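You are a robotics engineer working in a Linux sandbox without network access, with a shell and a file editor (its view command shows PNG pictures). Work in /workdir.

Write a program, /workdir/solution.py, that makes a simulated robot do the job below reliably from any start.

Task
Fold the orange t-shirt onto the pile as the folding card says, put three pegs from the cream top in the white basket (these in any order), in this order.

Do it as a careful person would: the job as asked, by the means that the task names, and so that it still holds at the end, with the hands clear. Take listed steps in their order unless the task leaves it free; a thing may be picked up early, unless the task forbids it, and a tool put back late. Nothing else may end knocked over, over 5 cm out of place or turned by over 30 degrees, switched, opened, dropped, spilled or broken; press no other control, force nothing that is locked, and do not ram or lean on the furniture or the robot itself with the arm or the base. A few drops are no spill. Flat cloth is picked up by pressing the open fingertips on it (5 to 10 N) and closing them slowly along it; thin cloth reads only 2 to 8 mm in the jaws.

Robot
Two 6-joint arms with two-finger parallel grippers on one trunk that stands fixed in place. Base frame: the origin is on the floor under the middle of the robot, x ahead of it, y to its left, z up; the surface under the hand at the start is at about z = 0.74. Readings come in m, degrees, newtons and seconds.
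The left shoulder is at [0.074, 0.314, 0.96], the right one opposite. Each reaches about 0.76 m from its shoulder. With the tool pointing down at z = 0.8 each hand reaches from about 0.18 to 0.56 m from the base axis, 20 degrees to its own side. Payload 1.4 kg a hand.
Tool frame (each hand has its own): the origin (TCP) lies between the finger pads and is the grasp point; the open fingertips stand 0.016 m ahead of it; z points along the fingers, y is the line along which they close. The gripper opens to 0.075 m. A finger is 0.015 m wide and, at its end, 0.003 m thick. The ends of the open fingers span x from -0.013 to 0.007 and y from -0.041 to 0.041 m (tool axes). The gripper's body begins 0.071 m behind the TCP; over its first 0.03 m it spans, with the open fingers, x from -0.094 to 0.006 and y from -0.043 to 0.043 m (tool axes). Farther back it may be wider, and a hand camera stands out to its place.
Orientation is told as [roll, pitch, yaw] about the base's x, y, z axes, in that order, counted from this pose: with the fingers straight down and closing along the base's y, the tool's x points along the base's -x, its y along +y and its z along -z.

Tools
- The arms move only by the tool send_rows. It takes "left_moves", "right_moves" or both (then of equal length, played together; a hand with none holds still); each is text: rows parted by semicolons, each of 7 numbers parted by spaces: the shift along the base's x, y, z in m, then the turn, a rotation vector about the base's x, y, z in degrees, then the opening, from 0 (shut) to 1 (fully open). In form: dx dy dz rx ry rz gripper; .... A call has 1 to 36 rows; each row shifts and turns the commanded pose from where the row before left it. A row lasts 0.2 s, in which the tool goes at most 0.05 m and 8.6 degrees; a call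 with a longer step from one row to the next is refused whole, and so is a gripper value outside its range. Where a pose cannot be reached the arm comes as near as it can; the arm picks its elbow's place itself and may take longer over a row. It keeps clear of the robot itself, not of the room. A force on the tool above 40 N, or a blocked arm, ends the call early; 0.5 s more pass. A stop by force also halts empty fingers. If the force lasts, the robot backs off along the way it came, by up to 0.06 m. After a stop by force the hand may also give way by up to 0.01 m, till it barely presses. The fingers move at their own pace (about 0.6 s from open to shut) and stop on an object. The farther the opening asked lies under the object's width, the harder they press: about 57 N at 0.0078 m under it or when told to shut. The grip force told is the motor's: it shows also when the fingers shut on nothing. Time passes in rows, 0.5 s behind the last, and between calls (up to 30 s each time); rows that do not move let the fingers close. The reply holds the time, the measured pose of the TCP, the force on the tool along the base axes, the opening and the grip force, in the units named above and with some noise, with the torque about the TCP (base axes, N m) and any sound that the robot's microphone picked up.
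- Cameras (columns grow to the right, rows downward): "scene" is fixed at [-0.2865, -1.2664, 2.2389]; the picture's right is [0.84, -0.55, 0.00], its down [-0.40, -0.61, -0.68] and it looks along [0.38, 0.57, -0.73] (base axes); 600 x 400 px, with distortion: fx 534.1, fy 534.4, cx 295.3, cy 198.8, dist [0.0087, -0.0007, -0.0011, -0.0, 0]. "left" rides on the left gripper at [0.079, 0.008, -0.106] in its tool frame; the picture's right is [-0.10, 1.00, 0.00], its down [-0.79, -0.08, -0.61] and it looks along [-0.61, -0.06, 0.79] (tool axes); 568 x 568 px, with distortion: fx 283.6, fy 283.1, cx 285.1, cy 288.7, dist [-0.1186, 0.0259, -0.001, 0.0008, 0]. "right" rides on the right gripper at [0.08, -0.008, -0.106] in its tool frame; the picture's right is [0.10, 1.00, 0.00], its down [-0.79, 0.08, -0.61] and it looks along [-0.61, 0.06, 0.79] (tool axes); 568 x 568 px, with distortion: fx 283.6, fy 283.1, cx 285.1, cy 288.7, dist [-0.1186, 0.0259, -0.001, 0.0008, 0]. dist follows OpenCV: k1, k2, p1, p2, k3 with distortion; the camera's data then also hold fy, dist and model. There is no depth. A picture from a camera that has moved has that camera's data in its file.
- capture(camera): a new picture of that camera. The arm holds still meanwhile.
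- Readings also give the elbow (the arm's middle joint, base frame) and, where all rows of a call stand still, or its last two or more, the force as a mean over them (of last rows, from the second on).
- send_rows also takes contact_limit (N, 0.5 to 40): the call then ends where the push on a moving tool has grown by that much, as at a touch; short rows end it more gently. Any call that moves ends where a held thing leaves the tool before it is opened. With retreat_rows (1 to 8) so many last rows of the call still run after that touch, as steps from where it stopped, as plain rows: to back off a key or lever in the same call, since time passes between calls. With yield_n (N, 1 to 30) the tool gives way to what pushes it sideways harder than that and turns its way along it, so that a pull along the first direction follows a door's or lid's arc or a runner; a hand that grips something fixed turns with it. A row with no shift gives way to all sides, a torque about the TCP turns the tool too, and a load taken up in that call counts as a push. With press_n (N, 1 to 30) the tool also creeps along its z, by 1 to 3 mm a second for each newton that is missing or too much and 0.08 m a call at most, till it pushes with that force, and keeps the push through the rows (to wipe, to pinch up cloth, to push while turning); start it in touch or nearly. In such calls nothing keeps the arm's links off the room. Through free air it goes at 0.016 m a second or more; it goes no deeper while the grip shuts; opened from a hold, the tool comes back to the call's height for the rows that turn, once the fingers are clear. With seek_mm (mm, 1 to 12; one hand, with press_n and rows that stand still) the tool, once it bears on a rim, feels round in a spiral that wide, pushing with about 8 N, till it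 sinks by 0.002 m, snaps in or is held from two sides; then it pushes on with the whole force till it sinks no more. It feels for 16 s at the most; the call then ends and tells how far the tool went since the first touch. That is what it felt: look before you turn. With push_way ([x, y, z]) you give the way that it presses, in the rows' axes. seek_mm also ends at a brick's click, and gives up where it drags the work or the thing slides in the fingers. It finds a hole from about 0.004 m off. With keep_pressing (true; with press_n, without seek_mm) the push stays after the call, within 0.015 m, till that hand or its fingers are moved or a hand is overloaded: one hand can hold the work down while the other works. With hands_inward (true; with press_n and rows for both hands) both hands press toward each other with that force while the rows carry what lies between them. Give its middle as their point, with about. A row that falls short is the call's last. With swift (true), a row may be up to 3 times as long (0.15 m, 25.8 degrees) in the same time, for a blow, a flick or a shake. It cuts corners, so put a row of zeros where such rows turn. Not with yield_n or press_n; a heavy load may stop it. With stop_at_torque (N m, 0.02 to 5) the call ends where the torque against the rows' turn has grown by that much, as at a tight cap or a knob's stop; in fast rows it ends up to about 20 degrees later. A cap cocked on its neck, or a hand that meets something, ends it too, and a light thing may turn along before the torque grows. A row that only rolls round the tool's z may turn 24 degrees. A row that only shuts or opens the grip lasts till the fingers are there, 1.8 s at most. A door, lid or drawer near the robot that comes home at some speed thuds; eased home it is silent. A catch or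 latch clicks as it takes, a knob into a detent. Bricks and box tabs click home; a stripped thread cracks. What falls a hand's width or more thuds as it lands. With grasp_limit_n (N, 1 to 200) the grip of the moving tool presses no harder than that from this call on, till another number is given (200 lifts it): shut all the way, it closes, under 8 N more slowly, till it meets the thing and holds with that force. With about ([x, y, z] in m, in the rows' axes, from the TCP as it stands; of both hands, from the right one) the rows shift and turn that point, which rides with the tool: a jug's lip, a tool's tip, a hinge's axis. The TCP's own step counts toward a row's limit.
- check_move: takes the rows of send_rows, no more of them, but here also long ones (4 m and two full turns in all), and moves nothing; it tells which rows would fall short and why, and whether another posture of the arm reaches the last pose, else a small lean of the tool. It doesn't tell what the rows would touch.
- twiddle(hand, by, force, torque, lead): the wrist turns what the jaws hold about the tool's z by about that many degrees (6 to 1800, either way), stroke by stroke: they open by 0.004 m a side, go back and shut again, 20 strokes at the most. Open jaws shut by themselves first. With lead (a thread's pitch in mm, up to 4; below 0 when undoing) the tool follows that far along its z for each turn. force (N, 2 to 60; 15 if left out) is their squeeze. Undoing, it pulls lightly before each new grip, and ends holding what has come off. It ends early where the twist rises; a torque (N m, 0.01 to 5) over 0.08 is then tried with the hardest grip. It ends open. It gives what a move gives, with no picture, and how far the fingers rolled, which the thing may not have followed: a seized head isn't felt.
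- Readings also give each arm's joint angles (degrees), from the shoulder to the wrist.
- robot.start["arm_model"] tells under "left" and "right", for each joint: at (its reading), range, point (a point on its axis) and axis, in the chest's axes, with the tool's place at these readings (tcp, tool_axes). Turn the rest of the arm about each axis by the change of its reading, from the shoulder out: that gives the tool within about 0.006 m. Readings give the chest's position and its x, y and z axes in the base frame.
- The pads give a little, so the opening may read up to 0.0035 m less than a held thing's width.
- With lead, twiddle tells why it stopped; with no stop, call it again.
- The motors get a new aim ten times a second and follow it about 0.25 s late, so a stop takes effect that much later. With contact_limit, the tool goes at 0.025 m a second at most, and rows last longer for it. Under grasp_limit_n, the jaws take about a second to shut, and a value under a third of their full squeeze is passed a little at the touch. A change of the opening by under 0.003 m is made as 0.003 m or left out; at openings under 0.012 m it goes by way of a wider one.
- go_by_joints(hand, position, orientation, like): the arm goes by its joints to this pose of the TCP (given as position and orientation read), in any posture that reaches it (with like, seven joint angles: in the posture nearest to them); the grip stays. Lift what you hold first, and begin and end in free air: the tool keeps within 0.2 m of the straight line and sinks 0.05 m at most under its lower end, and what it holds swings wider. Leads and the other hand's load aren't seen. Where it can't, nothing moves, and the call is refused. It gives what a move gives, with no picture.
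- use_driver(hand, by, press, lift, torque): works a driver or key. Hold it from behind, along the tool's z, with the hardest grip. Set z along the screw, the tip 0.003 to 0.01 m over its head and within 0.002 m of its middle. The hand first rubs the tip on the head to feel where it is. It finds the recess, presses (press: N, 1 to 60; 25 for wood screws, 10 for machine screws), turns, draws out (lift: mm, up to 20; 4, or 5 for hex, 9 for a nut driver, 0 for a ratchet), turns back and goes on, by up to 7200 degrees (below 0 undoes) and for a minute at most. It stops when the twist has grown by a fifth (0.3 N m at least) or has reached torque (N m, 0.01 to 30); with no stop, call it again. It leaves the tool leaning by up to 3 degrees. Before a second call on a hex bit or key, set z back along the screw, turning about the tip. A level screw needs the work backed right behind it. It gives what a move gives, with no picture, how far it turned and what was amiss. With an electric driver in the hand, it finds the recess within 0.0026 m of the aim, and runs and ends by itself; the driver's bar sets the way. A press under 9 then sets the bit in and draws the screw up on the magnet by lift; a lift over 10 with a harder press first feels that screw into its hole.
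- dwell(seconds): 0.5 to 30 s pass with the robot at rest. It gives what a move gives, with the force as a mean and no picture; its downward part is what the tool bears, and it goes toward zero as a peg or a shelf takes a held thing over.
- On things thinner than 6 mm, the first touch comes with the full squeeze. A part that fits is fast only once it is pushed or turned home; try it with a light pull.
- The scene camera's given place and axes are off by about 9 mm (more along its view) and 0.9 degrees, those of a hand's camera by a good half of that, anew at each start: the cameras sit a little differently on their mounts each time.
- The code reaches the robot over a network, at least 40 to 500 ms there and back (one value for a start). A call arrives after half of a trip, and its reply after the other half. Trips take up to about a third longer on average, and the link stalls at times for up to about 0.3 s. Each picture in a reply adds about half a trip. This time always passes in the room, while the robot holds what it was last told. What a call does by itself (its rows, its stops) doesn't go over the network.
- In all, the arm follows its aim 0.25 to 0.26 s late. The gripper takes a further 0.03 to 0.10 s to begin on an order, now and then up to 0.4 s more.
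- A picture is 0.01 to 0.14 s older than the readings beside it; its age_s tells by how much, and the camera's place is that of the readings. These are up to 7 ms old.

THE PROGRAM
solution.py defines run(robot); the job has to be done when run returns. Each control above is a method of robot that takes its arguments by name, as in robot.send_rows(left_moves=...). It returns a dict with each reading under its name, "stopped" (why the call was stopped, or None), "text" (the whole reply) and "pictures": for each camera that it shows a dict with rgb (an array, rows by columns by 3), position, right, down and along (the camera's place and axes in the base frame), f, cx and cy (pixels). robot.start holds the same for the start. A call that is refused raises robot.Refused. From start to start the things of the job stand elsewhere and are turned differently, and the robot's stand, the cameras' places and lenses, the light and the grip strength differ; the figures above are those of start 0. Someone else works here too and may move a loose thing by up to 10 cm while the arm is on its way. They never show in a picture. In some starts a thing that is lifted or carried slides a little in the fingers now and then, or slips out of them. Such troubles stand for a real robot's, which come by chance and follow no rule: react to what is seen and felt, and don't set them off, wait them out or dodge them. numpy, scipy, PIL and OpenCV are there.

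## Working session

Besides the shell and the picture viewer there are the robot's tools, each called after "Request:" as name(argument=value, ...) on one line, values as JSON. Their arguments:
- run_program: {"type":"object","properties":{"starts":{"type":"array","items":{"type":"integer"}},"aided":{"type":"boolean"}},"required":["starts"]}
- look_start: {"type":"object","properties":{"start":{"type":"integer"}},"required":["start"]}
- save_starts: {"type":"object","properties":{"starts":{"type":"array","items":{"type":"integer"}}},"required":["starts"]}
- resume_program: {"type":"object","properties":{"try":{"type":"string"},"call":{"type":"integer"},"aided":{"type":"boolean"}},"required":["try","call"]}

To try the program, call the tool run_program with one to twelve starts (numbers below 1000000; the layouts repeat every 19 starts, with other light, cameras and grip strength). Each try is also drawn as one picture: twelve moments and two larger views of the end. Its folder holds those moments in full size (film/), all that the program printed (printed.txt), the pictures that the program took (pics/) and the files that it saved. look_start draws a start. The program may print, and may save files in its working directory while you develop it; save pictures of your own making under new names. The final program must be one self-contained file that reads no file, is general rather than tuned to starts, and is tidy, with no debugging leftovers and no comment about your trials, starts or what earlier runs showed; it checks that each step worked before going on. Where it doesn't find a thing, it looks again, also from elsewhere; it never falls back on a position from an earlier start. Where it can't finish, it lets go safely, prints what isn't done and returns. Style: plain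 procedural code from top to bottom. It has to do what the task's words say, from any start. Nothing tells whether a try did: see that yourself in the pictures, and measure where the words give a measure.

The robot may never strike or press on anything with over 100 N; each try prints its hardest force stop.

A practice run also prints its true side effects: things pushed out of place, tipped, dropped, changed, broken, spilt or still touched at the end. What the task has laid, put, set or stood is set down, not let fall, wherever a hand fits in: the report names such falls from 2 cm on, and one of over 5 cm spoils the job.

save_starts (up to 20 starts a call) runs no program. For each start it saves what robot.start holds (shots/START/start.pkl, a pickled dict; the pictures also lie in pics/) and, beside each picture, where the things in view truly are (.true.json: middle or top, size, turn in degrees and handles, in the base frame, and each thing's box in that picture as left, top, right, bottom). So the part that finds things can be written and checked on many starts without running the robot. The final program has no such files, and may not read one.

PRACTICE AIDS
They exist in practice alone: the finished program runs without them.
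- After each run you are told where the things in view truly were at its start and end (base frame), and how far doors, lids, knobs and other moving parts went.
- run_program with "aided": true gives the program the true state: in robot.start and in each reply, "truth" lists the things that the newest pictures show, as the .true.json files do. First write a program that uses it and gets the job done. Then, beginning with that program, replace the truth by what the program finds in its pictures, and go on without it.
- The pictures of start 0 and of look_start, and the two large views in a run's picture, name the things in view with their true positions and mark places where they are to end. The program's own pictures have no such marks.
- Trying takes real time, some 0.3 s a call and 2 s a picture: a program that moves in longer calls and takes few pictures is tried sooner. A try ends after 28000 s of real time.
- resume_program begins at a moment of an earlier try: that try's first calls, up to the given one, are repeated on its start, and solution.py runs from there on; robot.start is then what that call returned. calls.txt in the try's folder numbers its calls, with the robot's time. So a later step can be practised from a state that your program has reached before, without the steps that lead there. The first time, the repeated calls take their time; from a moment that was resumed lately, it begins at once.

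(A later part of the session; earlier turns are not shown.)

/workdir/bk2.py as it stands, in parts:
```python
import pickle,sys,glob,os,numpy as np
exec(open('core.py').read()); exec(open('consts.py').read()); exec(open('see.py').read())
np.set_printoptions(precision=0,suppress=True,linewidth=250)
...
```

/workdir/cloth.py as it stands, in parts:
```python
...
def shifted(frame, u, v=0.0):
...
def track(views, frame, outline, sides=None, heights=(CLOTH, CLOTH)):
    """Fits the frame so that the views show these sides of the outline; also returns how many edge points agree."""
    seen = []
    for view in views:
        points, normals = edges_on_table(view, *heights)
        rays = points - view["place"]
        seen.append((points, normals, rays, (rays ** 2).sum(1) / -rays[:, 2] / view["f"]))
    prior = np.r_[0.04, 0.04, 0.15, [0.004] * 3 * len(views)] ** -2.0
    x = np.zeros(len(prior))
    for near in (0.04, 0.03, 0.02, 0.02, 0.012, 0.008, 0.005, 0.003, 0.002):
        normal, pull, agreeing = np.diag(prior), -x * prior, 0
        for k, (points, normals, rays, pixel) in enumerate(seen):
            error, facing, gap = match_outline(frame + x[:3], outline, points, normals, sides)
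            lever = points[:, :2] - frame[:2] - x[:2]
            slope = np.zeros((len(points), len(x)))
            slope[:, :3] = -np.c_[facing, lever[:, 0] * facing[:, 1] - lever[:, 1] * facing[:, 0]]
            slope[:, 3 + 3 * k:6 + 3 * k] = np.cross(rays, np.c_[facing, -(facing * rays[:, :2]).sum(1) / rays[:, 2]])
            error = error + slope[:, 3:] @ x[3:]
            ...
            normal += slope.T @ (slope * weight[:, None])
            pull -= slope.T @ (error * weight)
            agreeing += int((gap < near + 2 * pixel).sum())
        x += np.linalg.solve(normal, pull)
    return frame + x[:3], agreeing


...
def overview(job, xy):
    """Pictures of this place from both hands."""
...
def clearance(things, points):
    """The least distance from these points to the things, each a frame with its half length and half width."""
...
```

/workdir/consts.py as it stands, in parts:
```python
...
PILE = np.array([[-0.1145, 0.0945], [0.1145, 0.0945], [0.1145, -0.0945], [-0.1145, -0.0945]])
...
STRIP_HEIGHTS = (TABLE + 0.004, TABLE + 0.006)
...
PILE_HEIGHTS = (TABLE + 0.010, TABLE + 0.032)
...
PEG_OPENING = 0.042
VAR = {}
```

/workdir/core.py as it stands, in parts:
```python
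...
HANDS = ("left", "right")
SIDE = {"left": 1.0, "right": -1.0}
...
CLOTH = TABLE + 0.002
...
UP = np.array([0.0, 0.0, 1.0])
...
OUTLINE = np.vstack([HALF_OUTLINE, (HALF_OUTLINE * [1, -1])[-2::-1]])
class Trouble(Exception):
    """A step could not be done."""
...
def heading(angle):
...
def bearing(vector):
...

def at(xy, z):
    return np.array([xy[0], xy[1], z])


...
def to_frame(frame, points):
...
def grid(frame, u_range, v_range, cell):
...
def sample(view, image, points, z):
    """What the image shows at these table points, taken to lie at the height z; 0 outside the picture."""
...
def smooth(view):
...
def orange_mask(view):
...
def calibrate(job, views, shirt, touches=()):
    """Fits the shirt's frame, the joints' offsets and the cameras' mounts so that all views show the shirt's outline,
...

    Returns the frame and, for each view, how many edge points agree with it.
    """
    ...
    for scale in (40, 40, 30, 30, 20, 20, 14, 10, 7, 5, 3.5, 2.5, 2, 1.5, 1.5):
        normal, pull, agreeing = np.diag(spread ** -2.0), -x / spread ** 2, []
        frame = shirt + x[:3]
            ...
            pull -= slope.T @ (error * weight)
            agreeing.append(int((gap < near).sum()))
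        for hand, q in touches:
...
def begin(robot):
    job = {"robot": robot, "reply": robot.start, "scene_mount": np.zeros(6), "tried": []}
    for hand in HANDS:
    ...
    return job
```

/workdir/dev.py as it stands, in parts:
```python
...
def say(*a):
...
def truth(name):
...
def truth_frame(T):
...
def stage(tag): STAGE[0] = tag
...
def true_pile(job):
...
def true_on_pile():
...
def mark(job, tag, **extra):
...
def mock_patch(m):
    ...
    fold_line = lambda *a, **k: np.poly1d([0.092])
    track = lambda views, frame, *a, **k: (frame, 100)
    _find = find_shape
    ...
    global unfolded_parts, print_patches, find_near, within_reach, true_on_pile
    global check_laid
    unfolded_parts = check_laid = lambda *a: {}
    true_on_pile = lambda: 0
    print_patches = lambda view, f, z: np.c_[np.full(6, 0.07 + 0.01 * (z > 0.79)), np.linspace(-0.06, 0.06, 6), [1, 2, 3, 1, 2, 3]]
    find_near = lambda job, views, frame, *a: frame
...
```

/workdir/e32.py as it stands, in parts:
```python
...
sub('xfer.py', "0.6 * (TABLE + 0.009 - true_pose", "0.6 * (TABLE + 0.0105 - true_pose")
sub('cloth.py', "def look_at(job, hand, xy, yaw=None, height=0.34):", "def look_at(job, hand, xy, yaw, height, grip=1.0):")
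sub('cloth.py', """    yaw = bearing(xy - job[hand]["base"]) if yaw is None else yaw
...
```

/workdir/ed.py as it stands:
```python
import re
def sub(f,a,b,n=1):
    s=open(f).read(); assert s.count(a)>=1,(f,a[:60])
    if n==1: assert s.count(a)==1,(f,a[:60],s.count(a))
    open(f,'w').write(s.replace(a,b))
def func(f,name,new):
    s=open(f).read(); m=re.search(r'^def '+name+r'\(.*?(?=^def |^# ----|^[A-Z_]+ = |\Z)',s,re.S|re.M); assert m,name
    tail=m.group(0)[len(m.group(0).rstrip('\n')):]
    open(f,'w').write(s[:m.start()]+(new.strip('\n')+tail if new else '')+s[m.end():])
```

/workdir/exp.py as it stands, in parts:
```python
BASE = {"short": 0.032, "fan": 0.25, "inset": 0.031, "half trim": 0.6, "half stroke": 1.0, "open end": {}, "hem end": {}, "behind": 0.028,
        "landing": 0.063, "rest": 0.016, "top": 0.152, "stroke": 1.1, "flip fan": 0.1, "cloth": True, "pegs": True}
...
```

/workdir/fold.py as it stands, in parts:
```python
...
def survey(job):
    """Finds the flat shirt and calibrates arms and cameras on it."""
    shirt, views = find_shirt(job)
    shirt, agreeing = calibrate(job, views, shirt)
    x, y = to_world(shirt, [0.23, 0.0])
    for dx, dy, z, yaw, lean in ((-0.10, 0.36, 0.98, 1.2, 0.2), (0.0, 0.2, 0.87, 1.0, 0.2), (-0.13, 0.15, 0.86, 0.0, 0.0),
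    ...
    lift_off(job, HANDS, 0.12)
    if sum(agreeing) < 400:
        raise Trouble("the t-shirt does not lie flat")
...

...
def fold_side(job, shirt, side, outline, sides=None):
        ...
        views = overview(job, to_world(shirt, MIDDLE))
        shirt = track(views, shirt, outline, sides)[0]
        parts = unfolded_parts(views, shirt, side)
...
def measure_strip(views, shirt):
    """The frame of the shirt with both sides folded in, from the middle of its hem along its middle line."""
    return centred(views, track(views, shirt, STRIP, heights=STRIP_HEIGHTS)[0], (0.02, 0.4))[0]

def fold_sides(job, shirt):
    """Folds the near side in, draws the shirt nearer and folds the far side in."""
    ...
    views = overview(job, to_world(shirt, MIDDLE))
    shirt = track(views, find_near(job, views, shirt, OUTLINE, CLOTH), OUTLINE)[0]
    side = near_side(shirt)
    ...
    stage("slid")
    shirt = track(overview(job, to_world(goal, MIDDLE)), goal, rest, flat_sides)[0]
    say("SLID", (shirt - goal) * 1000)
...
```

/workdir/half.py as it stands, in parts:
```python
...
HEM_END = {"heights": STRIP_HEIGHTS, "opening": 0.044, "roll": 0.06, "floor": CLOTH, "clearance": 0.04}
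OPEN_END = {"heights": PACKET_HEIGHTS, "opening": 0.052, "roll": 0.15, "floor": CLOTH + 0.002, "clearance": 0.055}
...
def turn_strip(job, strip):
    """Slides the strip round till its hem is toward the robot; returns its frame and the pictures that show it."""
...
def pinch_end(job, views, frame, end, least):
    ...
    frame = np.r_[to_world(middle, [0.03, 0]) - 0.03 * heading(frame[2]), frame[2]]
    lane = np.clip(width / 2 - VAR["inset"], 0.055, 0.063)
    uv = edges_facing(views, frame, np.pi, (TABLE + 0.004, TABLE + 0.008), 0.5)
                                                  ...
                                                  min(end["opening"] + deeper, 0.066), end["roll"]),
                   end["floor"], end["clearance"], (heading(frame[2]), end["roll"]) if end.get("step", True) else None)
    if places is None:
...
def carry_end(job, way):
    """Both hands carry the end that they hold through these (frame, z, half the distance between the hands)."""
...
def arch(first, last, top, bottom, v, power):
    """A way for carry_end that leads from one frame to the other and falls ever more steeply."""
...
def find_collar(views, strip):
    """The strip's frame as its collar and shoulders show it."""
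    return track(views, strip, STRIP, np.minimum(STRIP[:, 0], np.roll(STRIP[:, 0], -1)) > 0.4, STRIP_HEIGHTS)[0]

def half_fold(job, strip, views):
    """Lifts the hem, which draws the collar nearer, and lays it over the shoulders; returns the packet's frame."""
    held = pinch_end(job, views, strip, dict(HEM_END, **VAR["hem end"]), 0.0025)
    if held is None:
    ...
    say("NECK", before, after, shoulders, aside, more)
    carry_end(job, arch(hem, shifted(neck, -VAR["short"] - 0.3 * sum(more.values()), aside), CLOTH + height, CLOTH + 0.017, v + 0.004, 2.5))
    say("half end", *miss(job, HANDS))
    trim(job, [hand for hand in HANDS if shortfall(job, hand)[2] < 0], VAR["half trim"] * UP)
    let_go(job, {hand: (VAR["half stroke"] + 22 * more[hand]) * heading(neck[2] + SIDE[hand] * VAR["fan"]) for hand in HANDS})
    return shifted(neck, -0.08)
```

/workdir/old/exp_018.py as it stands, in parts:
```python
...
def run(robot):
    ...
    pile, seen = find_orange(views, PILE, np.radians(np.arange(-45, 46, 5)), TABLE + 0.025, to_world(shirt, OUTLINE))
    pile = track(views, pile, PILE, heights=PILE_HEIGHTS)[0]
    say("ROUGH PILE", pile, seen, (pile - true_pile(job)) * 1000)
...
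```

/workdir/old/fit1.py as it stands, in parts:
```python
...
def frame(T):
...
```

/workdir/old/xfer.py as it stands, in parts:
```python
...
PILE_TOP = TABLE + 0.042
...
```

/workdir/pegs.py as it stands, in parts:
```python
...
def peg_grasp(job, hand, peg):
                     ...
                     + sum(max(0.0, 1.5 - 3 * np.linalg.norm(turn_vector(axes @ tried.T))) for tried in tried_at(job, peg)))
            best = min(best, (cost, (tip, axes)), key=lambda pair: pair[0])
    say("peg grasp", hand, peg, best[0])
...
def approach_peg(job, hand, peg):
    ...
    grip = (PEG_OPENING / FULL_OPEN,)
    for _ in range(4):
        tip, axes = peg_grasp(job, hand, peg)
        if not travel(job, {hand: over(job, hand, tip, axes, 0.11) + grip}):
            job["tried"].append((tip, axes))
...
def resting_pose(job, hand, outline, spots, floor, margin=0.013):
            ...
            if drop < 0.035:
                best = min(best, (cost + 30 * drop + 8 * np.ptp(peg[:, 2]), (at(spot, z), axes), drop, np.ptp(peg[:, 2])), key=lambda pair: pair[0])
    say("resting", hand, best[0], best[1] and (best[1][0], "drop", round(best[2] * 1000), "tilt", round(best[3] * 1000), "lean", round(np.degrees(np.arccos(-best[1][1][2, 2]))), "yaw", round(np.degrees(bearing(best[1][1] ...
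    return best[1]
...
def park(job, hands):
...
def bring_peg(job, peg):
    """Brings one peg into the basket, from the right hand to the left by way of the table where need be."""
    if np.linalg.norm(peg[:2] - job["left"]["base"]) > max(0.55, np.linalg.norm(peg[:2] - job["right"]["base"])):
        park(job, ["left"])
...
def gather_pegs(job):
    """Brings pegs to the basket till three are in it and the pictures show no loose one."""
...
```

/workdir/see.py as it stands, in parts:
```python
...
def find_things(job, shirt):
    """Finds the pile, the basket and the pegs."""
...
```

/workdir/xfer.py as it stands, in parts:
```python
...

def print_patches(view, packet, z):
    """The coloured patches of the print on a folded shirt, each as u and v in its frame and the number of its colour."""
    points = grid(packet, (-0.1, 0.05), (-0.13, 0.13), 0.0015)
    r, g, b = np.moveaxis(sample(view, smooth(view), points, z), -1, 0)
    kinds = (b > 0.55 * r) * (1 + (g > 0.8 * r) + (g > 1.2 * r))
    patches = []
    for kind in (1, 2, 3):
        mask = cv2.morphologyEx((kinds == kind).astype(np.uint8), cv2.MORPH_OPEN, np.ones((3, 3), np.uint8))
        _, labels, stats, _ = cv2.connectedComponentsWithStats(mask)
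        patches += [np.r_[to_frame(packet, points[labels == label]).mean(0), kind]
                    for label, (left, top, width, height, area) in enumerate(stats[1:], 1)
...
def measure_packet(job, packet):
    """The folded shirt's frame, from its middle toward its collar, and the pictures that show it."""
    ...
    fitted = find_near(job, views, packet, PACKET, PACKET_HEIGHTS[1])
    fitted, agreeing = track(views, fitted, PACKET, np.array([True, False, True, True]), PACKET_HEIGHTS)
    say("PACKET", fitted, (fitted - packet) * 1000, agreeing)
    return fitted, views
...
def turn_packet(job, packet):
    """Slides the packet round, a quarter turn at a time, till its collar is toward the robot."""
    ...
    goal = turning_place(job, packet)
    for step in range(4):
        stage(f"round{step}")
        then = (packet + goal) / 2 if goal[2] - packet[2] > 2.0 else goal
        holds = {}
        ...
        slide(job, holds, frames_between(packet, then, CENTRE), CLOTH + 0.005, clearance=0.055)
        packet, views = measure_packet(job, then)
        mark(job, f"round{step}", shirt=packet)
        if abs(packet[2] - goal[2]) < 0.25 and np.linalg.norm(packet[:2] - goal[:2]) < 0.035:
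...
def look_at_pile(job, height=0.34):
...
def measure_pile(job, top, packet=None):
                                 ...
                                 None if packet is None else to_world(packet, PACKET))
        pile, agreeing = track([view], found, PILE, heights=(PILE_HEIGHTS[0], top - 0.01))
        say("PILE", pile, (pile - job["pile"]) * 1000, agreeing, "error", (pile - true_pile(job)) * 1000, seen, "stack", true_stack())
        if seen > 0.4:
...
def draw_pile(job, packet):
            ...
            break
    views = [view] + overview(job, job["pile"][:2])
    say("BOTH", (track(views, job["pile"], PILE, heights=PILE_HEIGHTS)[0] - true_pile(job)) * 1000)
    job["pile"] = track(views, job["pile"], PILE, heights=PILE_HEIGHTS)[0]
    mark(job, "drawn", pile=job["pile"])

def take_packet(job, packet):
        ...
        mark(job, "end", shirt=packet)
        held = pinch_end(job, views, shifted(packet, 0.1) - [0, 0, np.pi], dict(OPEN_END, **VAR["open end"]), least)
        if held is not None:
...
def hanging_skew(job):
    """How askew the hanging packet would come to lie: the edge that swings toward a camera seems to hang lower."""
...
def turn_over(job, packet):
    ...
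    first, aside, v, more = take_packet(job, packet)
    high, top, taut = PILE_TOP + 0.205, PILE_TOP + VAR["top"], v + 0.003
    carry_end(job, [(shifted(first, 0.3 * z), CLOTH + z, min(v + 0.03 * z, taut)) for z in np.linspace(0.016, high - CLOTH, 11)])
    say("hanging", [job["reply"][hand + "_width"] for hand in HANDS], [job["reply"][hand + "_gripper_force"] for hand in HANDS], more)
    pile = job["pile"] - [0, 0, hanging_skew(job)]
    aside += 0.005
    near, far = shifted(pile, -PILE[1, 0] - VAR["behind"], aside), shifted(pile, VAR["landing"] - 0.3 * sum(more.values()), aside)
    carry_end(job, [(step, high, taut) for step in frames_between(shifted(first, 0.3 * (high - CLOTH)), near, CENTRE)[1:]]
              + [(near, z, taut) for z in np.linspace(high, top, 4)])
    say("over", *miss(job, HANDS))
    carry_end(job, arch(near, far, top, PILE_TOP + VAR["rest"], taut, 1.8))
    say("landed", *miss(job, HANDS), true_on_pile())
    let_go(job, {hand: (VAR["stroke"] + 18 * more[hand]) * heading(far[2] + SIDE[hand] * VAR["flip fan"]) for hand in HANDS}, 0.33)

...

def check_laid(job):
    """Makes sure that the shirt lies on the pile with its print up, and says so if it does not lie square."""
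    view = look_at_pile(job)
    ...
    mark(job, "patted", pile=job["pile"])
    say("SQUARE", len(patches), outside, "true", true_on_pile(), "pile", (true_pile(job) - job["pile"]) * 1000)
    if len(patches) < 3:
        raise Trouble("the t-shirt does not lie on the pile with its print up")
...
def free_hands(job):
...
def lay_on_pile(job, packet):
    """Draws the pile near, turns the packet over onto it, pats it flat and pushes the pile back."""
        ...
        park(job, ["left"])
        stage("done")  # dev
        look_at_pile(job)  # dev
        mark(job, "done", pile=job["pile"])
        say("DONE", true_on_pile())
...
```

```bash
cd /workdir && for f in core consts cloth see fold half xfer pegs exp dev; do cp $f.py old/${f}_032.py; done; cat > e33.py <<'E'
from ed import *
# constants in place of the experiment's settings
sub('half.py', 'VAR["inset"]', '0.031')
sub('half.py', ', (heading(frame[2]), end["roll"]) if end.get("step", True) else None)', ', (heading(frame[2]), end["roll"]))')
sub('half.py', 'dict(HEM_END, **VAR["hem end"])', 'HEM_END')
sub('half.py', '''    carry_end(job, arch(hem, shifted(neck, -VAR["short"] - 0.3 * sum(more.values()), aside), CLOTH + height, CLOTH + 0.017, v + 0.004, 2.5))
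''', '''    landing = shifted(neck, -0.033 - 0.3 * sum(more.values()), aside)
    carry_end(job, arch(hem, landing, CLOTH + height, CLOTH + 0.017, v + 0.004, 2.5))
''')
sub('half.py', 'VAR["half trim"] * UP', '0.6 * UP')
sub('half.py', '(VAR["half stroke"] + 22 * more[hand]) * heading(neck[2] + SIDE[hand] * VAR["fan"])', '(1.0 + 22 * more[hand]) * heading(neck[2] + SIDE[hand] * 0.25)')
sub('xfer.py', 'dict(OPEN_END, **VAR["open end"])', 'OPEN_END')
sub('xfer.py', 'PILE_TOP + VAR["top"]', 'PILE_TOP + 0.152')
sub('xfer.py', '''    pile = job["pile"] - [0, 0, hanging_skew(job)]
    aside += 0.005
    near, far = shifted(pile, -PILE[1, 0] - VAR["behind"], aside), shifted(pile, VAR["landing"] - 0.3 * sum(more.values()), aside)
''', '''    pile = shifted(job["pile"] - [0, 0, hanging_skew(job)], 0.0, aside + 0.005)
    near, far = shifted(pile, -PILE[1, 0] - 0.032), shifted(pile, 0.058 - 0.3 * sum(more.values()))
''')
sub('xfer.py', 'PILE_TOP + VAR["rest"]', 'PILE_TOP + 0.016')
sub('xfer.py', '(VAR["stroke"] + 18 * more[hand]) * heading(far[2] + SIDE[hand] * VAR["flip fan"])', '(1.1 + 18 * more[hand]) * heading(far[2] + SIDE[hand] * 0.1)')
sub('consts.py', 'VAR = {}\n', '')
# track returns the frame alone
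sub('cloth.py', '''"""Fits the frame so that the views show these sides of the outline; also returns how many edge points agree."""''', '''"""Fits the frame so that the views show these sides of the outline."""''')
sub('cloth.py', 'normal, pull, agreeing = np.diag(prior), -x * prior, 0', 'normal, pull = np.diag(prior), -x * prior')
sub('cloth.py', '''            agreeing += int((gap < near + 2 * pixel).sum())
''', '')
sub('cloth.py', 'return frame + x[:3], agreeing', 'return frame + x[:3]')
sub('see.py', 'heights=PILE_HEIGHTS)[0]', 'heights=PILE_HEIGHTS)')
sub('fold.py', 'shirt = track(views, shirt, outline, sides)[0]', 'shirt = track(views, shirt, outline, sides)')
sub('fold.py', 'heights=STRIP_HEIGHTS)[0], (0.02', 'heights=STRIP_HEIGHTS), (0.02')
sub('fold.py', 'OUTLINE, CLOTH), OUTLINE)[0]', 'OUTLINE, CLOTH), OUTLINE)')
sub('fold.py', 'goal, rest, flat_sides)[0]', 'goal, rest, flat_sides)')
sub('half.py', '> 0.4, STRIP_HEIGHTS)[0]', '> 0.4, STRIP_HEIGHTS)')
sub('xfer.py', 'fitted, agreeing = track(', 'fitted = track(')
sub('xfer.py', '(fitted - packet) * 1000, agreeing)', '(fitted - packet) * 1000)')
sub('xfer.py', 'pile, agreeing = track(', 'pile = track(')
sub('xfer.py', '* 1000, agreeing, "error"', '* 1000, "error"')
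sub('xfer.py', '''    views = [view] + overview(job, job["pile"][:2])
    say("BOTH", (track(views, job["pile"], PILE, heights=PILE_HEIGHTS)[0] - true_pile(job)) * 1000)
    job["pile"] = track(views, job["pile"], PILE, heights=PILE_HEIGHTS)[0]
''', '''    job["pile"] = track([view] + overview(job, job["pile"][:2]), job["pile"], PILE, heights=PILE_HEIGHTS)
    say("BOTH", (job["pile"] - true_pile(job)) * 1000)
''')
sub('dev.py', 'track = lambda views, frame, *a, **k: (frame, 100)', 'track = lambda views, frame, *a, **k: frame')
sub('core.py', 'normal, pull, agreeing = np.diag(spread ** -2.0), -x / spread ** 2, []', 'normal, pull, agreeing = np.diag(spread ** -2.0), -x / spread ** 2, 0')
sub('core.py', 'agreeing.append(int((gap < near).sum()))', 'agreeing += (gap < near).sum()')
sub('core.py', 'Returns the frame and, for each view, how many edge points agree with it.', 'Returns the frame and how many edge points agree with it.')
sub('fold.py', '''    shirt, agreeing = calibrate(job, views, shirt)
    x, y =''', '''    shirt = calibrate(job, views, shirt)[0]
    x, y =''')
sub('fold.py', '''    shirt, agreeing = calibrate(job, views, shirt)
    spots =''', '''    shirt = calibrate(job, views, shirt)[0]
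    spots =''')
sub('fold.py', 'if sum(agreeing) < 400:', 'if agreeing < 400:')
sub('xfer.py', '''        packet, views = measure_packet(job, then)
''', '''        packet = measure_packet(job, then)[0]
''')
sub('xfer.py', '''    for step in range(4):
        stage(f"round{step}")
''', '''    for _ in range(4):
        stage(f"round{_}")
''')
sub('xfer.py', 'mark(job, f"round{step}"', 'mark(job, f"round{_}"')
func('xfer.py', 'print_patches', '''def print_patches(view, packet, z):
    """How many of the print's coloured patches the picture shows on a folded shirt."""
    r, g, b = np.moveaxis(sample(view, smooth(view), grid(packet, (-0.1, 0.05), (-0.13, 0.13), 0.0015), z), -1, 0)
    colours, count = (b > 0.55 * r) * (1 + (g > 0.8 * r) + (g > 1.2 * r)), 0
    for colour in (1, 2, 3):
        mask = cv2.morphologyEx((colours == colour).astype(np.uint8), cv2.MORPH_OPEN, np.ones((3, 3), np.uint8))
        count += sum(35 < area < 300 and min(left, top) > 0 and left + width < mask.shape[1] and top + height < mask.shape[0]
                     for left, top, width, height, area in cv2.connectedComponentsWithStats(mask)[2][1:])
    return count
''')
sub('xfer.py', 'say("SQUARE", len(patches),', 'say("SQUARE", patches,')
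sub('xfer.py', 'if len(patches) < 3:', 'if patches < 3:')
sub('pegs.py', '''                best = min(best, (cost + 30 * drop + 8 * np.ptp(peg[:, 2]), (at(spot, z), axes), drop, np.ptp(peg[:, 2])), key=lambda pair: pair[0])
''', '''                best = min(best, (cost + 30 * drop + 8 * np.ptp(peg[:, 2]), (at(spot, z), axes)), key=cost_of)
''')
s = open('pegs.py').read()
a = s.index('    say("resting"'); b = s.index('\n', a)
s = s[:a] + '    say("resting", hand, best[0], best[1] and (best[1][0], "lean", round(np.degrees(np.arccos(-best[1][1][2, 2]))), "yaw", round(np.degrees(bearing(best[1][1][:, 1])) - 90)))' + s[b:]
open('pegs.py', 'w').write(s)
for f in ('pegs.py', 'xfer.py', 'fold.py', 'half.py'):
    s = open(f).read().replace('key=lambda pair: pair[0]', 'key=cost_of'); open(f, 'w').write(s)
sub('core.py', '''def at(xy, z):''', '''def cost_of(choice):
    return choice[0]


def at(xy, z):''')
sub('pegs.py', '''    if np.linalg.norm(peg[:2] - job["left"]["base"]) > max(''', '''    if clearance([(job["pile"], PILE[1])], peg[None, :2]) < -0.01:
        raise Trouble("a peg lies on the pile")
    if np.linalg.norm(peg[:2] - job["left"]["base"]) > max(''')
sub('core.py', '''"scene_mount": np.zeros(6), "tried": []}''', '''"scene_mount": np.zeros(6), "tried": []}''')
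open('exp.py', 'w').write('''

# ---------------------------------------------------------------- the job

def run(robot):
    job = begin(robot)
    undone = ["the t-shirt is not folded onto the pile", "the pegs are not in the basket"]
    try:
        shirt = survey(job)
        job["true0"] = truth_frame(truth("orange t-shirt"))  # dev
        stage("around")
        find_things(job, shirt)
        mark(job, "survey", shirt=shirt)
        strip = fold_sides(job, shirt)
        strip, views = turn_strip(job, strip)
        packet = half_fold(job, strip, views)
        packet = turn_packet(job, packet)
        lay_on_pile(job, packet)
        undone.pop(0)
        gather_pegs(job)
    except Exception as trouble:
        print(f"Not done: {' and '.join(undone)}: {trouble}")
        say("TROUBLE", traceback.format_exc()[-900:])
        free_hands(job)
    park(job, HANDS)
''')
E
python3 e33.py; grep -n "VAR\|BASE\|VARIANTS" core.py consts.py cloth.py see.py fold.py half.py xfer.py pegs.py exp.py dev.py mock.py; cat > strip.py <<'E'
# writes the final program: the sources without the development hooks
import ast,sys
HOOKS={'say','stage','keep','snap','mark','profile'}
src=''.join(open(f+'.py').read() for f in 'core consts cloth see fold half xfer pegs exp'.split())
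lines=src.split('\n'); drop=set()
for node in ast.walk(ast.parse(src)):
    if isinstance(node,ast.Expr) and isinstance(node.value,ast.Call) and getattr(node.value.func,'id',None) in HOOKS:
        drop|=set(range(node.lineno-1,node.end_lineno))
out='\n'.join(l for i,l in enumerate(lines) if i not in drop and not l.endswith('# dev'))
ast.parse(out); open(sys.argv[1],'w').write(out)
E
python3 strip.py final.py; wc final.py; awk 'length>125{print NR": "length}' final.py | wc -l; python3 -m pyflakes final.py 2>&1 | head; cat mock.py | head -60
```

```text
mock.py:79:    if os.environ.get('PEGS'): M.BASE['cloth']=False
 1838 12170 93060 final.py
32
python3.13: No module named pyflakes
# kinematic mock: python3 mock.py startnumber...  (runs solution.py in /tmp/mock_startN)
import sys,os,pickle,copy,importlib.util,shutil
import core as C
from core import *
from lay import things,tframe
class Refused(Exception): pass
class Mock:
    Refused=Refused
    def __init__(s,n):
        s.start=pickle.load(open(f'/workdir/shots/{n%19}/start.pkl','rb')); os.chdir('/workdir'); s.things=things(n%19)
        s.arm={h:make_arm(s.start,h) for h in HANDS}; s.pose={h:read_pose(s.start,h) for h in HANDS}; s.grip={h:1. for h in HANDS}; s.t=0
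        s.cam={h:(s.pose[h][1].T@(np.array(p['position'])-s.pose[h][0]), s.pose[h][1].T@np.array([p['right'],p['down'],p['along']]).T) for h in HANDS for p in [s.start['pictures'][h]]}
        s.shirt=[tframe(t) for t in s.things if 'own_corners' in t][0]
        P=[t for t in s.things if 'folded' in t['name'] and t['centre'][2]>.76]
        if not P:
            x,y,a={1:(.443,-.593,-16),2:(.45,-.68,0),5:(.45,-.62,0)}[n%19]; P=[dict(name='folded orange t-shirt',centre=[x,y,.771],size=[.189,.229,.021],yaw=a-90)]; s.things+=P
        s.pile=np.r_[P[0]['centre'][:2],np.radians(P[0]['yaw']+90)]
        if not any(t['name']=='white basket' for t in s.things):
            x,y,a={1:(.684,.414,77),2:(.717,.04,-107),5:(.76,.244,2),9:(.714,.191,-161),10:(.737,.261,-5),12:(.774,.462,83)}[n%19]; s.things+=[dict(name='white basket',centre=[x,y,.765],size=[.195,.215,.05],yaw=a)]
        fr=lambda t:np.r_[t['centre'][:2],np.radians(t['yaw'])]; s.width=.006
        s.basket=[fr(t) for t in s.things if t['name']=='white basket'][0]; s.pegs=[fr(t) for t in s.things if t['name']=='peg']; s.trays=[(fr(t),np.array(t['size'][:2])/2) for t in s.things if 'tray' in t['name']]
        while len(s.pegs)<3: s.pegs.append(np.array([.27,-.64,1.])); print('made up a peg')
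        s.q={h:read_joints(s.start,h) for h in HANDS}; s.start['truth']=s.things
    def ik(s,h,pose):
        a=s.arm[h]; q,room=inverse(a,pose[0]+TIP*pose[1][:,2],pose[1]); q[3]-=WRIST_SAG*np.sin(np.sum((q-SQUARE_ARM)[1:4])); return q,room
    def reply(s,text=''):
        r={'t':round(s.t,1),'stopped':None,'text':text,'pictures':{}}
        for h in HANDS:
            q=np.zeros(7); q[JOINTS]=np.degrees(s.q[h]); p,a=forward(s.arm[h],s.q[h])[:2]
            r.update({h+'_position':list(np.round(p,4)),h+'_orientation':list(Rotation.from_matrix(a@DOWN).as_euler('xyz',degrees=True)),h+'_force':[0,0,max(0,(CLOTH-(p+TIP*a[:,2])[2])/(0.0062*np.linalg.norm(p[:2]-s.arm[h]['base'])))],h+'_width':max(s.width,s.grip[h]*.075),h+'_gripper_force':50,h+'_joint angles':list(q)})
        return r
    def send_rows(s,**kw):
        text=''
        for h in HANDS:
            if h+'_moves' not in kw: continue
            rows=np.array([[float(x) for x in r.split()] for r in kw[h+'_moves'].split(';')]); assert len(rows)<=36
            for i,r in enumerate(rows):
                assert np.linalg.norm(r[:3])<=.05 and np.linalg.norm(r[3:6])<=8.6 and 0<=r[6]<=1,r
                s.pose[h]=(s.pose[h][0]+r[:3],turn(np.radians(r[3:6]))@s.pose[h][1]); s.grip[h]=r[6]
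                q,room=s.ik(h,s.pose[h]); s.q[h]=q
                if room<-0.005: text+=f'\n{h} out of reach row {i} room {room:.3f} q {np.degrees(q).round()}'
        s.t+=.2*len(rows)+.5
        if text: print('  REACH',round(s.t,1),text.split('\n')[1])
        return s.reply(text)
    def capture(s,camera):
        p=dict(s.start['pictures'][camera])
        if camera in HANDS:
            t,a=forward(s.arm[camera],s.q[camera])[:2]; A=a@s.cam[camera][1]; p.update(position=t+a@s.cam[camera][0],right=A[:,0],down=A[:,1],along=A[:,2])
            t,a=true_forward(s.arm[camera],s.q[camera])[:2]; v=dict(p,place=t+a@s.cam[camera][0],axes=a@s.cam[camera][1])
            im=np.full((568,568,3),(170,165,150),np.uint8)
            P=to_world(s.shirt,np.vstack([np.linspace(a,b,20) for a,b in zip(OUTLINE,np.roll(OUTLINE,-1,0))])); px=project(v,np.c_[P,np.full(len(P),CLOTH)])
            if (px[:,0]>-999).sum()>2: cv2.fillPoly(im,[np.round(px[px[:,0]>-999]*8).astype(np.int32)],(200,120,20),shift=3)
            p['rgb']=im
        return {'pictures':{camera:p},'text':'','stopped':None}
for n in map(int,sys.argv[1:]):
    m=Mock(n); d=f'/tmp/mock_start{n}'; shutil.rmtree(d,ignore_errors=True); os.makedirs(d); os.chdir(d)
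    spec=importlib.util.spec_from_file_location('sol','/workdir/solution.py'); M=importlib.util.module_from_spec(spec); spec.loader.exec_module(M)
    if hasattr(M,'mock_patch'): M.mock_patch(m)
    worst={}
    def note(k,v):
```

```bash
cd /workdir && ls runs/032_start114/pics | head -8; ls runs/032_start114/pics | wc -l; cat runs/032_start114/pics/$(ls runs/032_start114/pics | grep json | sed -n 6p); echo; head -12 runs/032_start114/calls.txt | cut -c1-200; sed -n 60,100p mock.py; python3 - <<'E'
import pickle
L=pickle.load(open('/workdir/runs/032_start114/log.pkl','rb'))
print([ (a,list(b)) for a,b,c in L[:8]]); print([k for k in L[0][2]]); print([k for a,b,c in L if a=='capture' for k in c][:8])
S=pickle.load(open('/workdir/shots/0/start.pkl','rb')); print({k:(type(v), getattr(v,'shape',None)) for k,v in S['pictures']['left'].items()})
E
```

```text
000_left.json
000_left.png
000_right.json
000_right.png
000_scene.json
000_scene.png
002_left.json
002_left.png
156
{"position": [0.3374, 0.3806, 1.0916], "right": [0.9615, 0.2675, 0.0628], "down": [0.1064, -0.5731, 0.8126], "along": [0.2534, -0.7746, -0.5795], "f": 283.6, "cx": 285.1, "cy": 288.7, "fy": 283.1, "dist": [-0.1186, 0.0259, -0.001, 0.0008, 0], "model": "radial", "age_s": 0.064}
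1 2.0 s send_rows
2 2.1 s capture
3 2.2 s capture
4 5.0 s send_rows
5 5.1 s capture
6 5.2 s capture
7 5.4 s capture
8 7.6 s send_rows
9 7.7 s capture
10 7.8 s capture
11 10.5 s send_rows
12 10.6 s capture
    def note(k,v):
        k=(M.STAGE[0],k); worst[k]=min(worst.get(k,9),v)
    def bones(arm,tip,axes):
        tcp,tool,P,D=true_forward(arm,inverse(arm,tip,axes)[0]); chain=[P[2],P[3],tcp-0.166*tool[:,2],tcp-0.08*tool[:,2]]
        return np.vstack([np.linspace(a,b,6) for a,b in zip(chain,chain[1:])]+[tcp+tool@[0.06,0,-0.106],tcp+tool@[-0.06,0,-0.09]])
    BODY=np.vstack([HAND_CORNERS,[[0.1,0,-0.09],[0.079,0.025,-0.09],[0.079,-0.025,-0.09]]])
    def spy(job,paths,_play=M.play,**k):
        for i in range(len(next(iter(paths.values())))):
            P={h:paths[h][i][:2] if h in paths else job[h]['goal'] for h in HANDS}
            a,b=(bones(job[h],*P[h]) for h in HANDS); gp=np.linalg.norm(a[:,None]-b,axis=-1).min()-0.135; note('arms',gp)
            if os.environ.get('ARMS')==M.STAGE[0]: print(('\n'+sys._getframe(3).f_code.co_name+' ' if i==0 else '')+str(round(gp*1000)),end=' ')
            for h in paths:
                pts=P[h][0]+(BODY-[0,0,TIP])@P[h][1].T; note('table',pts[:,2].min()-TABLE-.01); note('room',inverse(job[h],*P[h])[1]-0.02); note('body',body_gap(job,h,*P[h])+.013)
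                for t in m.things:
                    if t['name'] in('white basket','folding card','folded orange t-shirt'):
                        g=np.c_[np.abs(to_frame(np.r_[t['centre'][:2],np.radians(t['yaw'])],pts))-np.array(t['size'][:2])/2,pts[:,2]-t['centre'][2]-t['size'][2]/2]
                        note(t['name'][:8],g.max(1).min())
        return _play(job,paths,**k)
    M.play=spy
    if os.environ.get('PEGS'): M.BASE['cloth']=False
    import time; t0=time.time(); M.run(m); print('start',n,'t',round(m.t,1),'cpu',round(time.time()-t0),{f'{a}.{b}':round(v*1000) for (a,b),v in worst.items() if v<0.004},'SHORT',m.short)
    os.system("grep -hE '^('\"${G:-zzz}\"'|Trouble|TROUBLE|.*Error)' say.txt | cut -c1-170")
[('start', []), ('send_rows', ['left_moves', 'right_moves']), ('capture', ['camera']), ('capture', ['camera']), ('send_rows', ['left_moves', 'right_moves']), ('capture', ['camera']), ('capture', ['camera']), ('capture', ['camera'])]
['stopped', 'text', 't', 'left_position', 'left_orientation', 'left_force', 'left_moment', 'left_width', 'left_gripper_force', 'left_joint angles', 'left_elbow', 'right_position', 'right_orientation', 'right_force', 'right_moment', 'right_width', 'right_gripper_force', 'right_joint angles', 'right_elbow', 'chest position', 'chest axes', 'truth', 'arm_model']
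['stopped', 'text', 'taken', 'truth', 'stopped', 'text', 'taken', 'truth']
{'position': (<class 'numpy.ndarray'>, (3,)), 'right': (<class 'numpy.ndarray'>, (3,)), 'down': (<class 'numpy.ndarray'>, (3,)), 'along': (<class 'numpy.ndarray'>, (3,)), 'f': (<class 'float'>, None), 'cx': (<class 'float'>, None), 'cy': (<class 'float'>, None), 'fy': (<class 'float'>, None), 'dist': (<class 'numpy.ndarray'>, (5,)), 'model': (<class 'str'>, None), 'age_s': (<class 'float'>, None), 'rgb': (<class 'numpy.ndarray'>, (568, 568, 3))}
```

```bash
cd /workdir && awk 'length>122{print NR": "$0}' final.py
```

```text
249:         gaps = sum(np.linalg.norm([pose[0] - job[hand]["goal"][0] for pose in path], axis=1) for hand, path in paths.items())
332:                        view.get("fy", view["f"]) * (y * radial + p1 * (r2 + 2 * y * y) + 2 * p2 * x * y) + view["cy"]], -1)
465:     x = np.concatenate([np.zeros(3), job["scene_mount"]] + [job[hand][key] for hand in HANDS for key in ("offsets", "mount", "stand")]
729:         play(job, {hand: [within_reach(job, hand, at(tip, z), axes) + (0.0,) for z in np.r_[tip[2], heights]]}, contact_limit=8)
747:     return [frame_at(a + lead(share) * (b - a), first[2] + share * swing, own_middle) for share in np.linspace(0, 1, count)]
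865:     return np.r_[to_world(frame, [0, middle(0)]), frame[2] + np.arctan(middle(1) - middle(0))], (left + right)(np.mean(along))
967:         pile, pile_seen = find_shape(views, orange_votes, PILE, range(-45, 46, 5), TABLE + 0.025, to_world(shirt, OUTLINE))
986:     for x, y, z, yaw, lean in ((0.3, 0.195, 1.02, 0.35, 0.25), (0.36, 0.3, 1.04, 0.0, 0.35), (0.28, 0.36, 1.04, 0.7, 0.3)):
1005:     spots = {hand: within_reach(job, hand, at([x - 0.08, y + SIDE[hand] * 0.12], CLOTH), tool_axes(0.0)) for hand in HANDS}
1025: SLEEVE_GRASP = {"spot": np.array([0.3335, 0.2385]), "hold": np.array([0.003, -0.0385]), "crease": 0.098, "along": (0.24, 0.44),
1124:                     + max(crowding(job, things_on_table(job), to_world(between, points)) for between in ((frame + shirt) / 2, frame)))
1145:     slide(job, {hand: ([u, side * (near(u) - 0.03)], -SIDE[hand], 0.0) for hand, u in spots.items()}, frames_between(shirt, goal))
1172:     """The spot, as near to the collar as the reach allows, by which to turn the strip, and how far off it comes to lie."""
1193:                     + max(crowding(job, things_on_table(job), to_world(step, points)) for step in turning(first, frame)[3::3] + [frame]))
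1195:                 cost += max(strain(job, side_by_side(frame, 0.018, CLOTH)), strain(job, side_by_side(frame, 0.33, CLOTH + 0.03)))
1208:     return np.mean([bearing(to_world(frame, spot) - job[hand]["base"]) for frame in (first, last)]) - wrap(last[2] - first[2]) / 2
1224:         move(job, (FAST, {hand: within_reach(job, hand, job[hand]["goal"][0] + [0, SIDE[hand] * 0.08, 0.03], job[hand]["goal"][1], 0.8)
1234:     poses = [side_by_side(frame, edge + opening / 2 - 0.005, CLOTH, lane, further)[hand] for further in np.arange(0, 0.3, 0.04)]
1316:         count += sum(35 < area < 300 and min(left, top) > 0 and left + width < mask.shape[1] and top + height < mask.shape[0]
1344:     return cheapest([np.array([x, y, np.pi + angle]) for x in np.arange(0.36, 0.51, 0.01) for y in np.arange(-0.16, 0.17, 0.01)],
1409:         return (0.3 * np.linalg.norm(place[:2] - home[:2]) + 0.2 * abs(place[2] - home[2]) + 0.12 * next_push(place, home)[2] ** 2
1410:                 + 0.8 * max(twist - 0.4, 0.0) + 10 * max(0.228 - near, 0.0) + 6 * max(far - 0.6, 0.0) + 12 * max(far - 0.7, 0.0)
1415:                 + max(crowding(job, things, to_world(home + share * (place - home), points)) for share in (0.2, 0.4, 0.7, 1.0)))
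1417:     place = cheapest([np.array([x, y, home[2] + swing]) for x in np.arange(0.35, 0.51, 0.015) for y in np.arange(-0.36, -0.05, 0.01)
1429:         slide(job, {"right": (CENTRE, yaw, 0.0)}, frames_between(job["pile"], np.r_[goal[:2], job["pile"][2] + swing], CENTRE),
1456:         lengths.append(below[sample(view, orange_mask(view), points, (left[2] + right[2]) / 2 - below).any(1).argmin(), 0])
1464:     carry_end(job, [(shifted(first, 0.3 * z), CLOTH + z, min(v + 0.03 * z, taut)) for z in np.linspace(0.016, high - CLOTH, 11)])
1494:     stations = ([(pile, 0.03, 0.1)] + [(pile, 0.03 * share, lows[0] + share * (0.016 - lows[0])) for share in (1, 0.67, 0.33)]
1495:                 + [(frame, 0.0, low) for frame, low in zip(frames, lows)] + [(frames[-1], 0.025, 0.018), (frames[-1], 0.03, 0.1)])
1496:     ways = [[(at(to_world(frame, spot + [0, off]), TABLE + z), tool_axes(frame[2] + yaw, lean)) for frame, off, z in stations]
1551:         pat(job, "right", job["pile"], [[0, -0.05], [0, 0], [0, 0.05], [-0.075, 0.045], [-0.075, -0.045], [0.07, -0.045], [0.07, 0.045]],
1579:     return (walls + [(job["pile"], PILE[1] + 0.01, PILE_TOP + 0.045)] + [thing + (TABLE + 0.03,) for thing in job["others"]]
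1584:     return min(np.c_[np.abs(to_frame(frame, points)) - half, points[:, 2] - top].max(1).min() for frame, half, top in boxes)
1599:     ways = [(0.6 * abs(lean - later_lean) + 3 * abs(roll) + 1.2 * abs(skew) + 25 * abs(along), yaw + skew, lean, roll, along)
1600:             for yaw in (peg[2], peg[2] + np.pi) for skew in (0, -0.25, 0.25, -0.5, 0.5) for lean in np.arange(-0.6, 0.71, 0.1)
1610:                      + sum(max(0.0, 1.5 - 3 * np.linalg.norm(turn_vector(axes @ tried.T))) for tried in tried_at(job, peg)))
1645:                     and move(job, (0.03, {hand: over(job, hand, tip, axes, 0.04) + grip})) and still_there(job, hand, peg)):
1662:     move(job, (0.025, {hand: over(job, hand, tip, axes, 0.04) + (0.0,)}), (FAST, {hand: over(job, hand, tip, axes, 0.11) + (0.0,)}))
1665:     outline = np.array([at(to_world(frame, [u, v]), level) for u in np.linspace(-PEG[0], PEG[0], 7) for v in (-PEG[1], PEG[1])])
1694:                     + [top + 0.003 - np.min(points[np.all(np.abs(to_frame(frame, points)) < half + margin, axis=1), 2], initial=1)
1721:     move(job, (0.025, {hand: over(job, hand, tip, axes, 0.06) + (0.4,)}), (FAST, {hand: over(job, hand, tip, axes, 0.12) + (0.4,)}))
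1727:     """Takes the held peg over the best place in the basket, with this margin to its walls if there is room; returns its pose there."""
1729:                    key=lambda spot: np.linalg.norm(spot - job["basket"][:2]) + 0.3 * np.linalg.norm(spot - job[hand]["base"]))
1730:     pose = resting_pose(job, hand, outline, spots, BASKET_FLOOR, margin) or resting_pose(job, hand, outline, spots, BASKET_FLOOR)
1765:     travel(job, {hand: within_reach(job, hand, np.array([0.28, y / 2 + SIDE[hand] * 0.37, 0.98]), tool_axes(0.0)) + (1.0,) for hand in hands})
1771:     spots = [np.array([x, y]) for x in np.arange(max(job["edge"] + 0.09, 0.3), 0.48, 0.03) for y in np.arange(-0.12, 0.13, 0.03)]
```

```bash
cd /workdir && cat > replay.py <<'E'
# replay.py program.py run... : feeds a try's recorded replies to a program; prints a digest of the calls it makes
import sys,os,pickle,json,glob,hashlib,importlib.util,numpy as np,cv2,time
class Refused(Exception): pass
class Over(BaseException): pass
def pic(f):
    p={k:(np.array(v,float) if isinstance(v,list) else v) for k,v in json.load(open(f[:-3]+'json')).items()}; p['rgb']=cv2.imread(f)[...,::-1].copy(); return p
class Replay:
    Refused=Refused
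    def __init__(s,run):
        s.run=run; s.L=pickle.load(open(run+'/log.pkl','rb')); s.i=0; s.calls=[]; s.worst=(0,0)
        s.start=dict(s.L[0][2],pictures={c:pic(f'{run}/pics/000_{c}.png') for c in('left','right','scene')}); s.start.pop('truth',None)
        s.files=[f for f in sorted(glob.glob(run+'/pics/*.png')) if not os.path.basename(f).startswith('000')]
    def step(s,name,kw):
        s.i+=1; s.calls.append((name,sorted(kw.items())))
        if s.i>=len(s.L) or s.L[s.i][0]!=name: print('  diverged at call',s.i,name); raise Over
        old=s.L[s.i][1]
        for k in kw:
            if 'moves' in k and k in old:
                a,b=(np.array([r.split() for r in t.split(';')],float)[:,:3].sum(0) for t in (kw[k],old[k])); s.worst=max(s.worst,(round(1000*np.linalg.norm(a-b),1),s.i))
        return {k:v for k,v in s.L[s.i][2].items() if k!='truth'}
    def send_rows(s,**kw): return s.step('send_rows',kw)
    def capture(s,**kw):
        r=s.step('capture',kw); f=s.files.pop(0); assert kw['camera'] in f,(f,kw); r['pictures']={kw['camera']:pic(f)}; return r
for run in sys.argv[2:]:
    spec=importlib.util.spec_from_file_location('sol',sys.argv[1]); M=importlib.util.module_from_spec(spec); spec.loader.exec_module(M)
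    R=Replay(run); t=time.time()
    try: M.run(R)
    except Over: pass
    print(run,R.i,'of',len(R.L)-1,'worst',R.worst,hashlib.md5(repr(R.calls).encode()).hexdigest()[:8],'cpu',round(time.time()-t))
E
sed -e 's/-0.033 - 0.3/-0.032 - 0.3/; s/-PILE\[1, 0\] - 0.032/-PILE[1, 0] - 0.028/; s/shifted(pile, 0.058/shifted(pile, 0.063/' final.py > /tmp/f0.py
(python3 replay.py /tmp/f0.py runs/032_start114 runs/032_start116 runs/032_start117 &  python3 replay.py /tmp/f0.py runs/032_start120 runs/032_start130 runs/032_start138; wait) 2>&1 | tail -20
```

```text
  diverged at call 118 send_rows
  diverged at call 120 capture
runs/032_start120 120 of 233 worst (np.float64(288.2), 119) 295b9203 cpu 13
  diverged at call 124 send_rows
  diverged at call 126 capture
runs/032_start130 126 of 251 worst (np.float64(311.4), 125) 7c366afa cpu 15
  diverged at call 145 send_rows
  diverged at call 147 capture
runs/032_start138 147 of 298 worst (np.float64(256.8), 146) 2f6fe533 cpu 24
  diverged at call 124 send_rows
  diverged at call 126 capture
runs/032_start114 126 of 249 worst (np.float64(270.0), 125) 11e47ede cpu 15
  diverged at call 133 send_rows
  diverged at call 135 capture
runs/032_start116 135 of 261 worst (np.float64(262.1), 134) 042e1a4f cpu 26
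  diverged at call 126 send_rows
  diverged at call 128 capture
runs/032_start117 128 of 251 worst (np.float64(245.8), 127) 4436f7d5 cpu 11
```

```bash
cd /workdir && python3 - <<'E'
import pickle,glob,importlib.util,numpy as np
spec=importlib.util.spec_from_file_location('sol','final.py'); M=importlib.util.module_from_spec(spec); spec.loader.exec_module(M)
for run in sorted(glob.glob('runs/029*')+glob.glob('runs/03*')):
    try: e=pickle.load(open(run+'/mark_done.pkl','rb'))[2]
    except Exception: continue
    S=pickle.load(open(run+'/shots.pkl','rb')); out=[]
    for tag in('drawn','done','patted'):
        v=[v for t,v in S if t==tag][0]; out.append(int(M.print_patches(v,e['pile'],M.PILE_TOP+.018)))
    print(run[5:],out,[l.split()[2] for l in open(run+'/say.txt') if l.startswith('SQUARE')],end='; ')
E
```

```text
029_start118 [6, 6, 6] ['94']; 029_start151 [6, 6, 6] ['0']; 029_start78 [6, 6, 6] ['0']; 029_start89 [6, 6, 6] ['0']; 029_start90 [6, 6, 6] ['0']; 029_start91 [6, 6, 6] ['0']; 030_start100 [6, 6, 6] ['0']; 030_start77 [6, 6, 6] ['0']; 030_start83 [6, 6, 6] ['0']; 030_start85 [6, 6, 6] ['0']; 030_start88 [6, 6, 6] ['0']; 031_start105 [6, 6, 6] ['0']; 031_start109 [6, 6, 6] ['0']; 031_start110 [6, 6, 6] ['0']; 031_start119 [6, 6, 6] ['0']; 031_start137 [6, 6, 6] ['0']; 031_start170 [6, 6, 6] ['0']; 032_start114 [6, 6, 6] ['0']; 032_start116 [6, 6, 6] ['0']; 032_start117 [6, 6, 6] ['0']; 032_start120 [6, 6, 6] ['0']; 032_start130 [6, 6, 6] ['0']; 032_start138 [6, 6, 6] ['0']; 
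```

```bash
cd /workdir && cat > e34.py <<'E'
from ed import *
func('xfer.py', 'check_laid', '''def check_print(job):
    if print_patches(look_at_pile(job), job["pile"], PILE_TOP + 0.018) < 3:
        raise Trouble("the t-shirt does not lie on the pile with its print up")


def check_square(job):
    """Says so if the picture shows cloth well outside the pile's outline."""
    view = look_at_pile(job)
    points = grid(job["pile"], (-0.18, 0.18), (-0.16, 0.16), 0.004)
    uv = to_frame(job["pile"], points[sample(view, orange_mask(view), points, PILE_TOP) > 0])
    outside = (np.abs(uv) > PILE[1] + 0.02).any(1).sum()
    mark(job, "patted", pile=job["pile"])
    say("SQUARE", outside, "true", true_on_pile(), "pile", (true_pile(job) - job["pile"]) * 1000)
    if outside > 20:
        print("Not done well: a part of the t-shirt sticks out from the pile.")
''')
sub('xfer.py', '''        stage("done")  # dev
        look_at_pile(job)  # dev
''', '''        stage("done")
        check_print(job)
''')
sub('xfer.py', '        check_laid(job)\n', '        check_square(job)\n')
sub('dev.py', '''    global check_laid
    unfolded_parts = check_laid = lambda *a: {}''', '''    global check_square
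    unfolded_parts = check_square = lambda *a: {}''')
s = open('dev.py').read(); a = s.index('    print_patches = lambda'); b = s.index('\n', a)
open('dev.py', 'w').write(s[:a] + '    print_patches = lambda *a: 6' + s[b:])
sub('mock.py', "M.BASE['cloth']=False", "M.fold_sides=M.half_fold=M.turn_packet=M.lay_on_pile=lambda *a:None; M.turn_strip=lambda *a:(0,0)")
E
python3 e34.py; python3 strip.py final.py; cp final.py /tmp/before.py
sed -e 's/-0.033 - 0.3/-0.032 - 0.3/; s/-PILE\[1, 0\] - 0.032/-PILE[1, 0] - 0.028/; s/shifted(pile, 0.058/shifted(pile, 0.063/' final.py > /tmp/f0.py
(python3 replay.py /tmp/f0.py runs/032_start114 runs/032_start116 runs/032_start117 &  python3 replay.py /tmp/f0.py runs/032_start120 runs/032_start130 runs/032_start138; wait) 2>&1 | sort | tee /tmp/base.txt
```

```text
runs/032_start114 249 of 249 worst (np.float64(0.0), 249) 794fd875 cpu 31
runs/032_start116 261 of 261 worst (np.float64(0.0), 261) fb6b127e cpu 57
runs/032_start117 251 of 251 worst (np.float64(0.0), 251) d86470a1 cpu 23
runs/032_start120 233 of 233 worst (np.float64(0.0), 233) 28b9e05e cpu 22
runs/032_start130 251 of 251 worst (np.float64(0.0), 251) 0764ba58 cpu 22
runs/032_start138 298 of 298 worst (np.float64(0.0), 298) 99d3e892 cpu 75
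```

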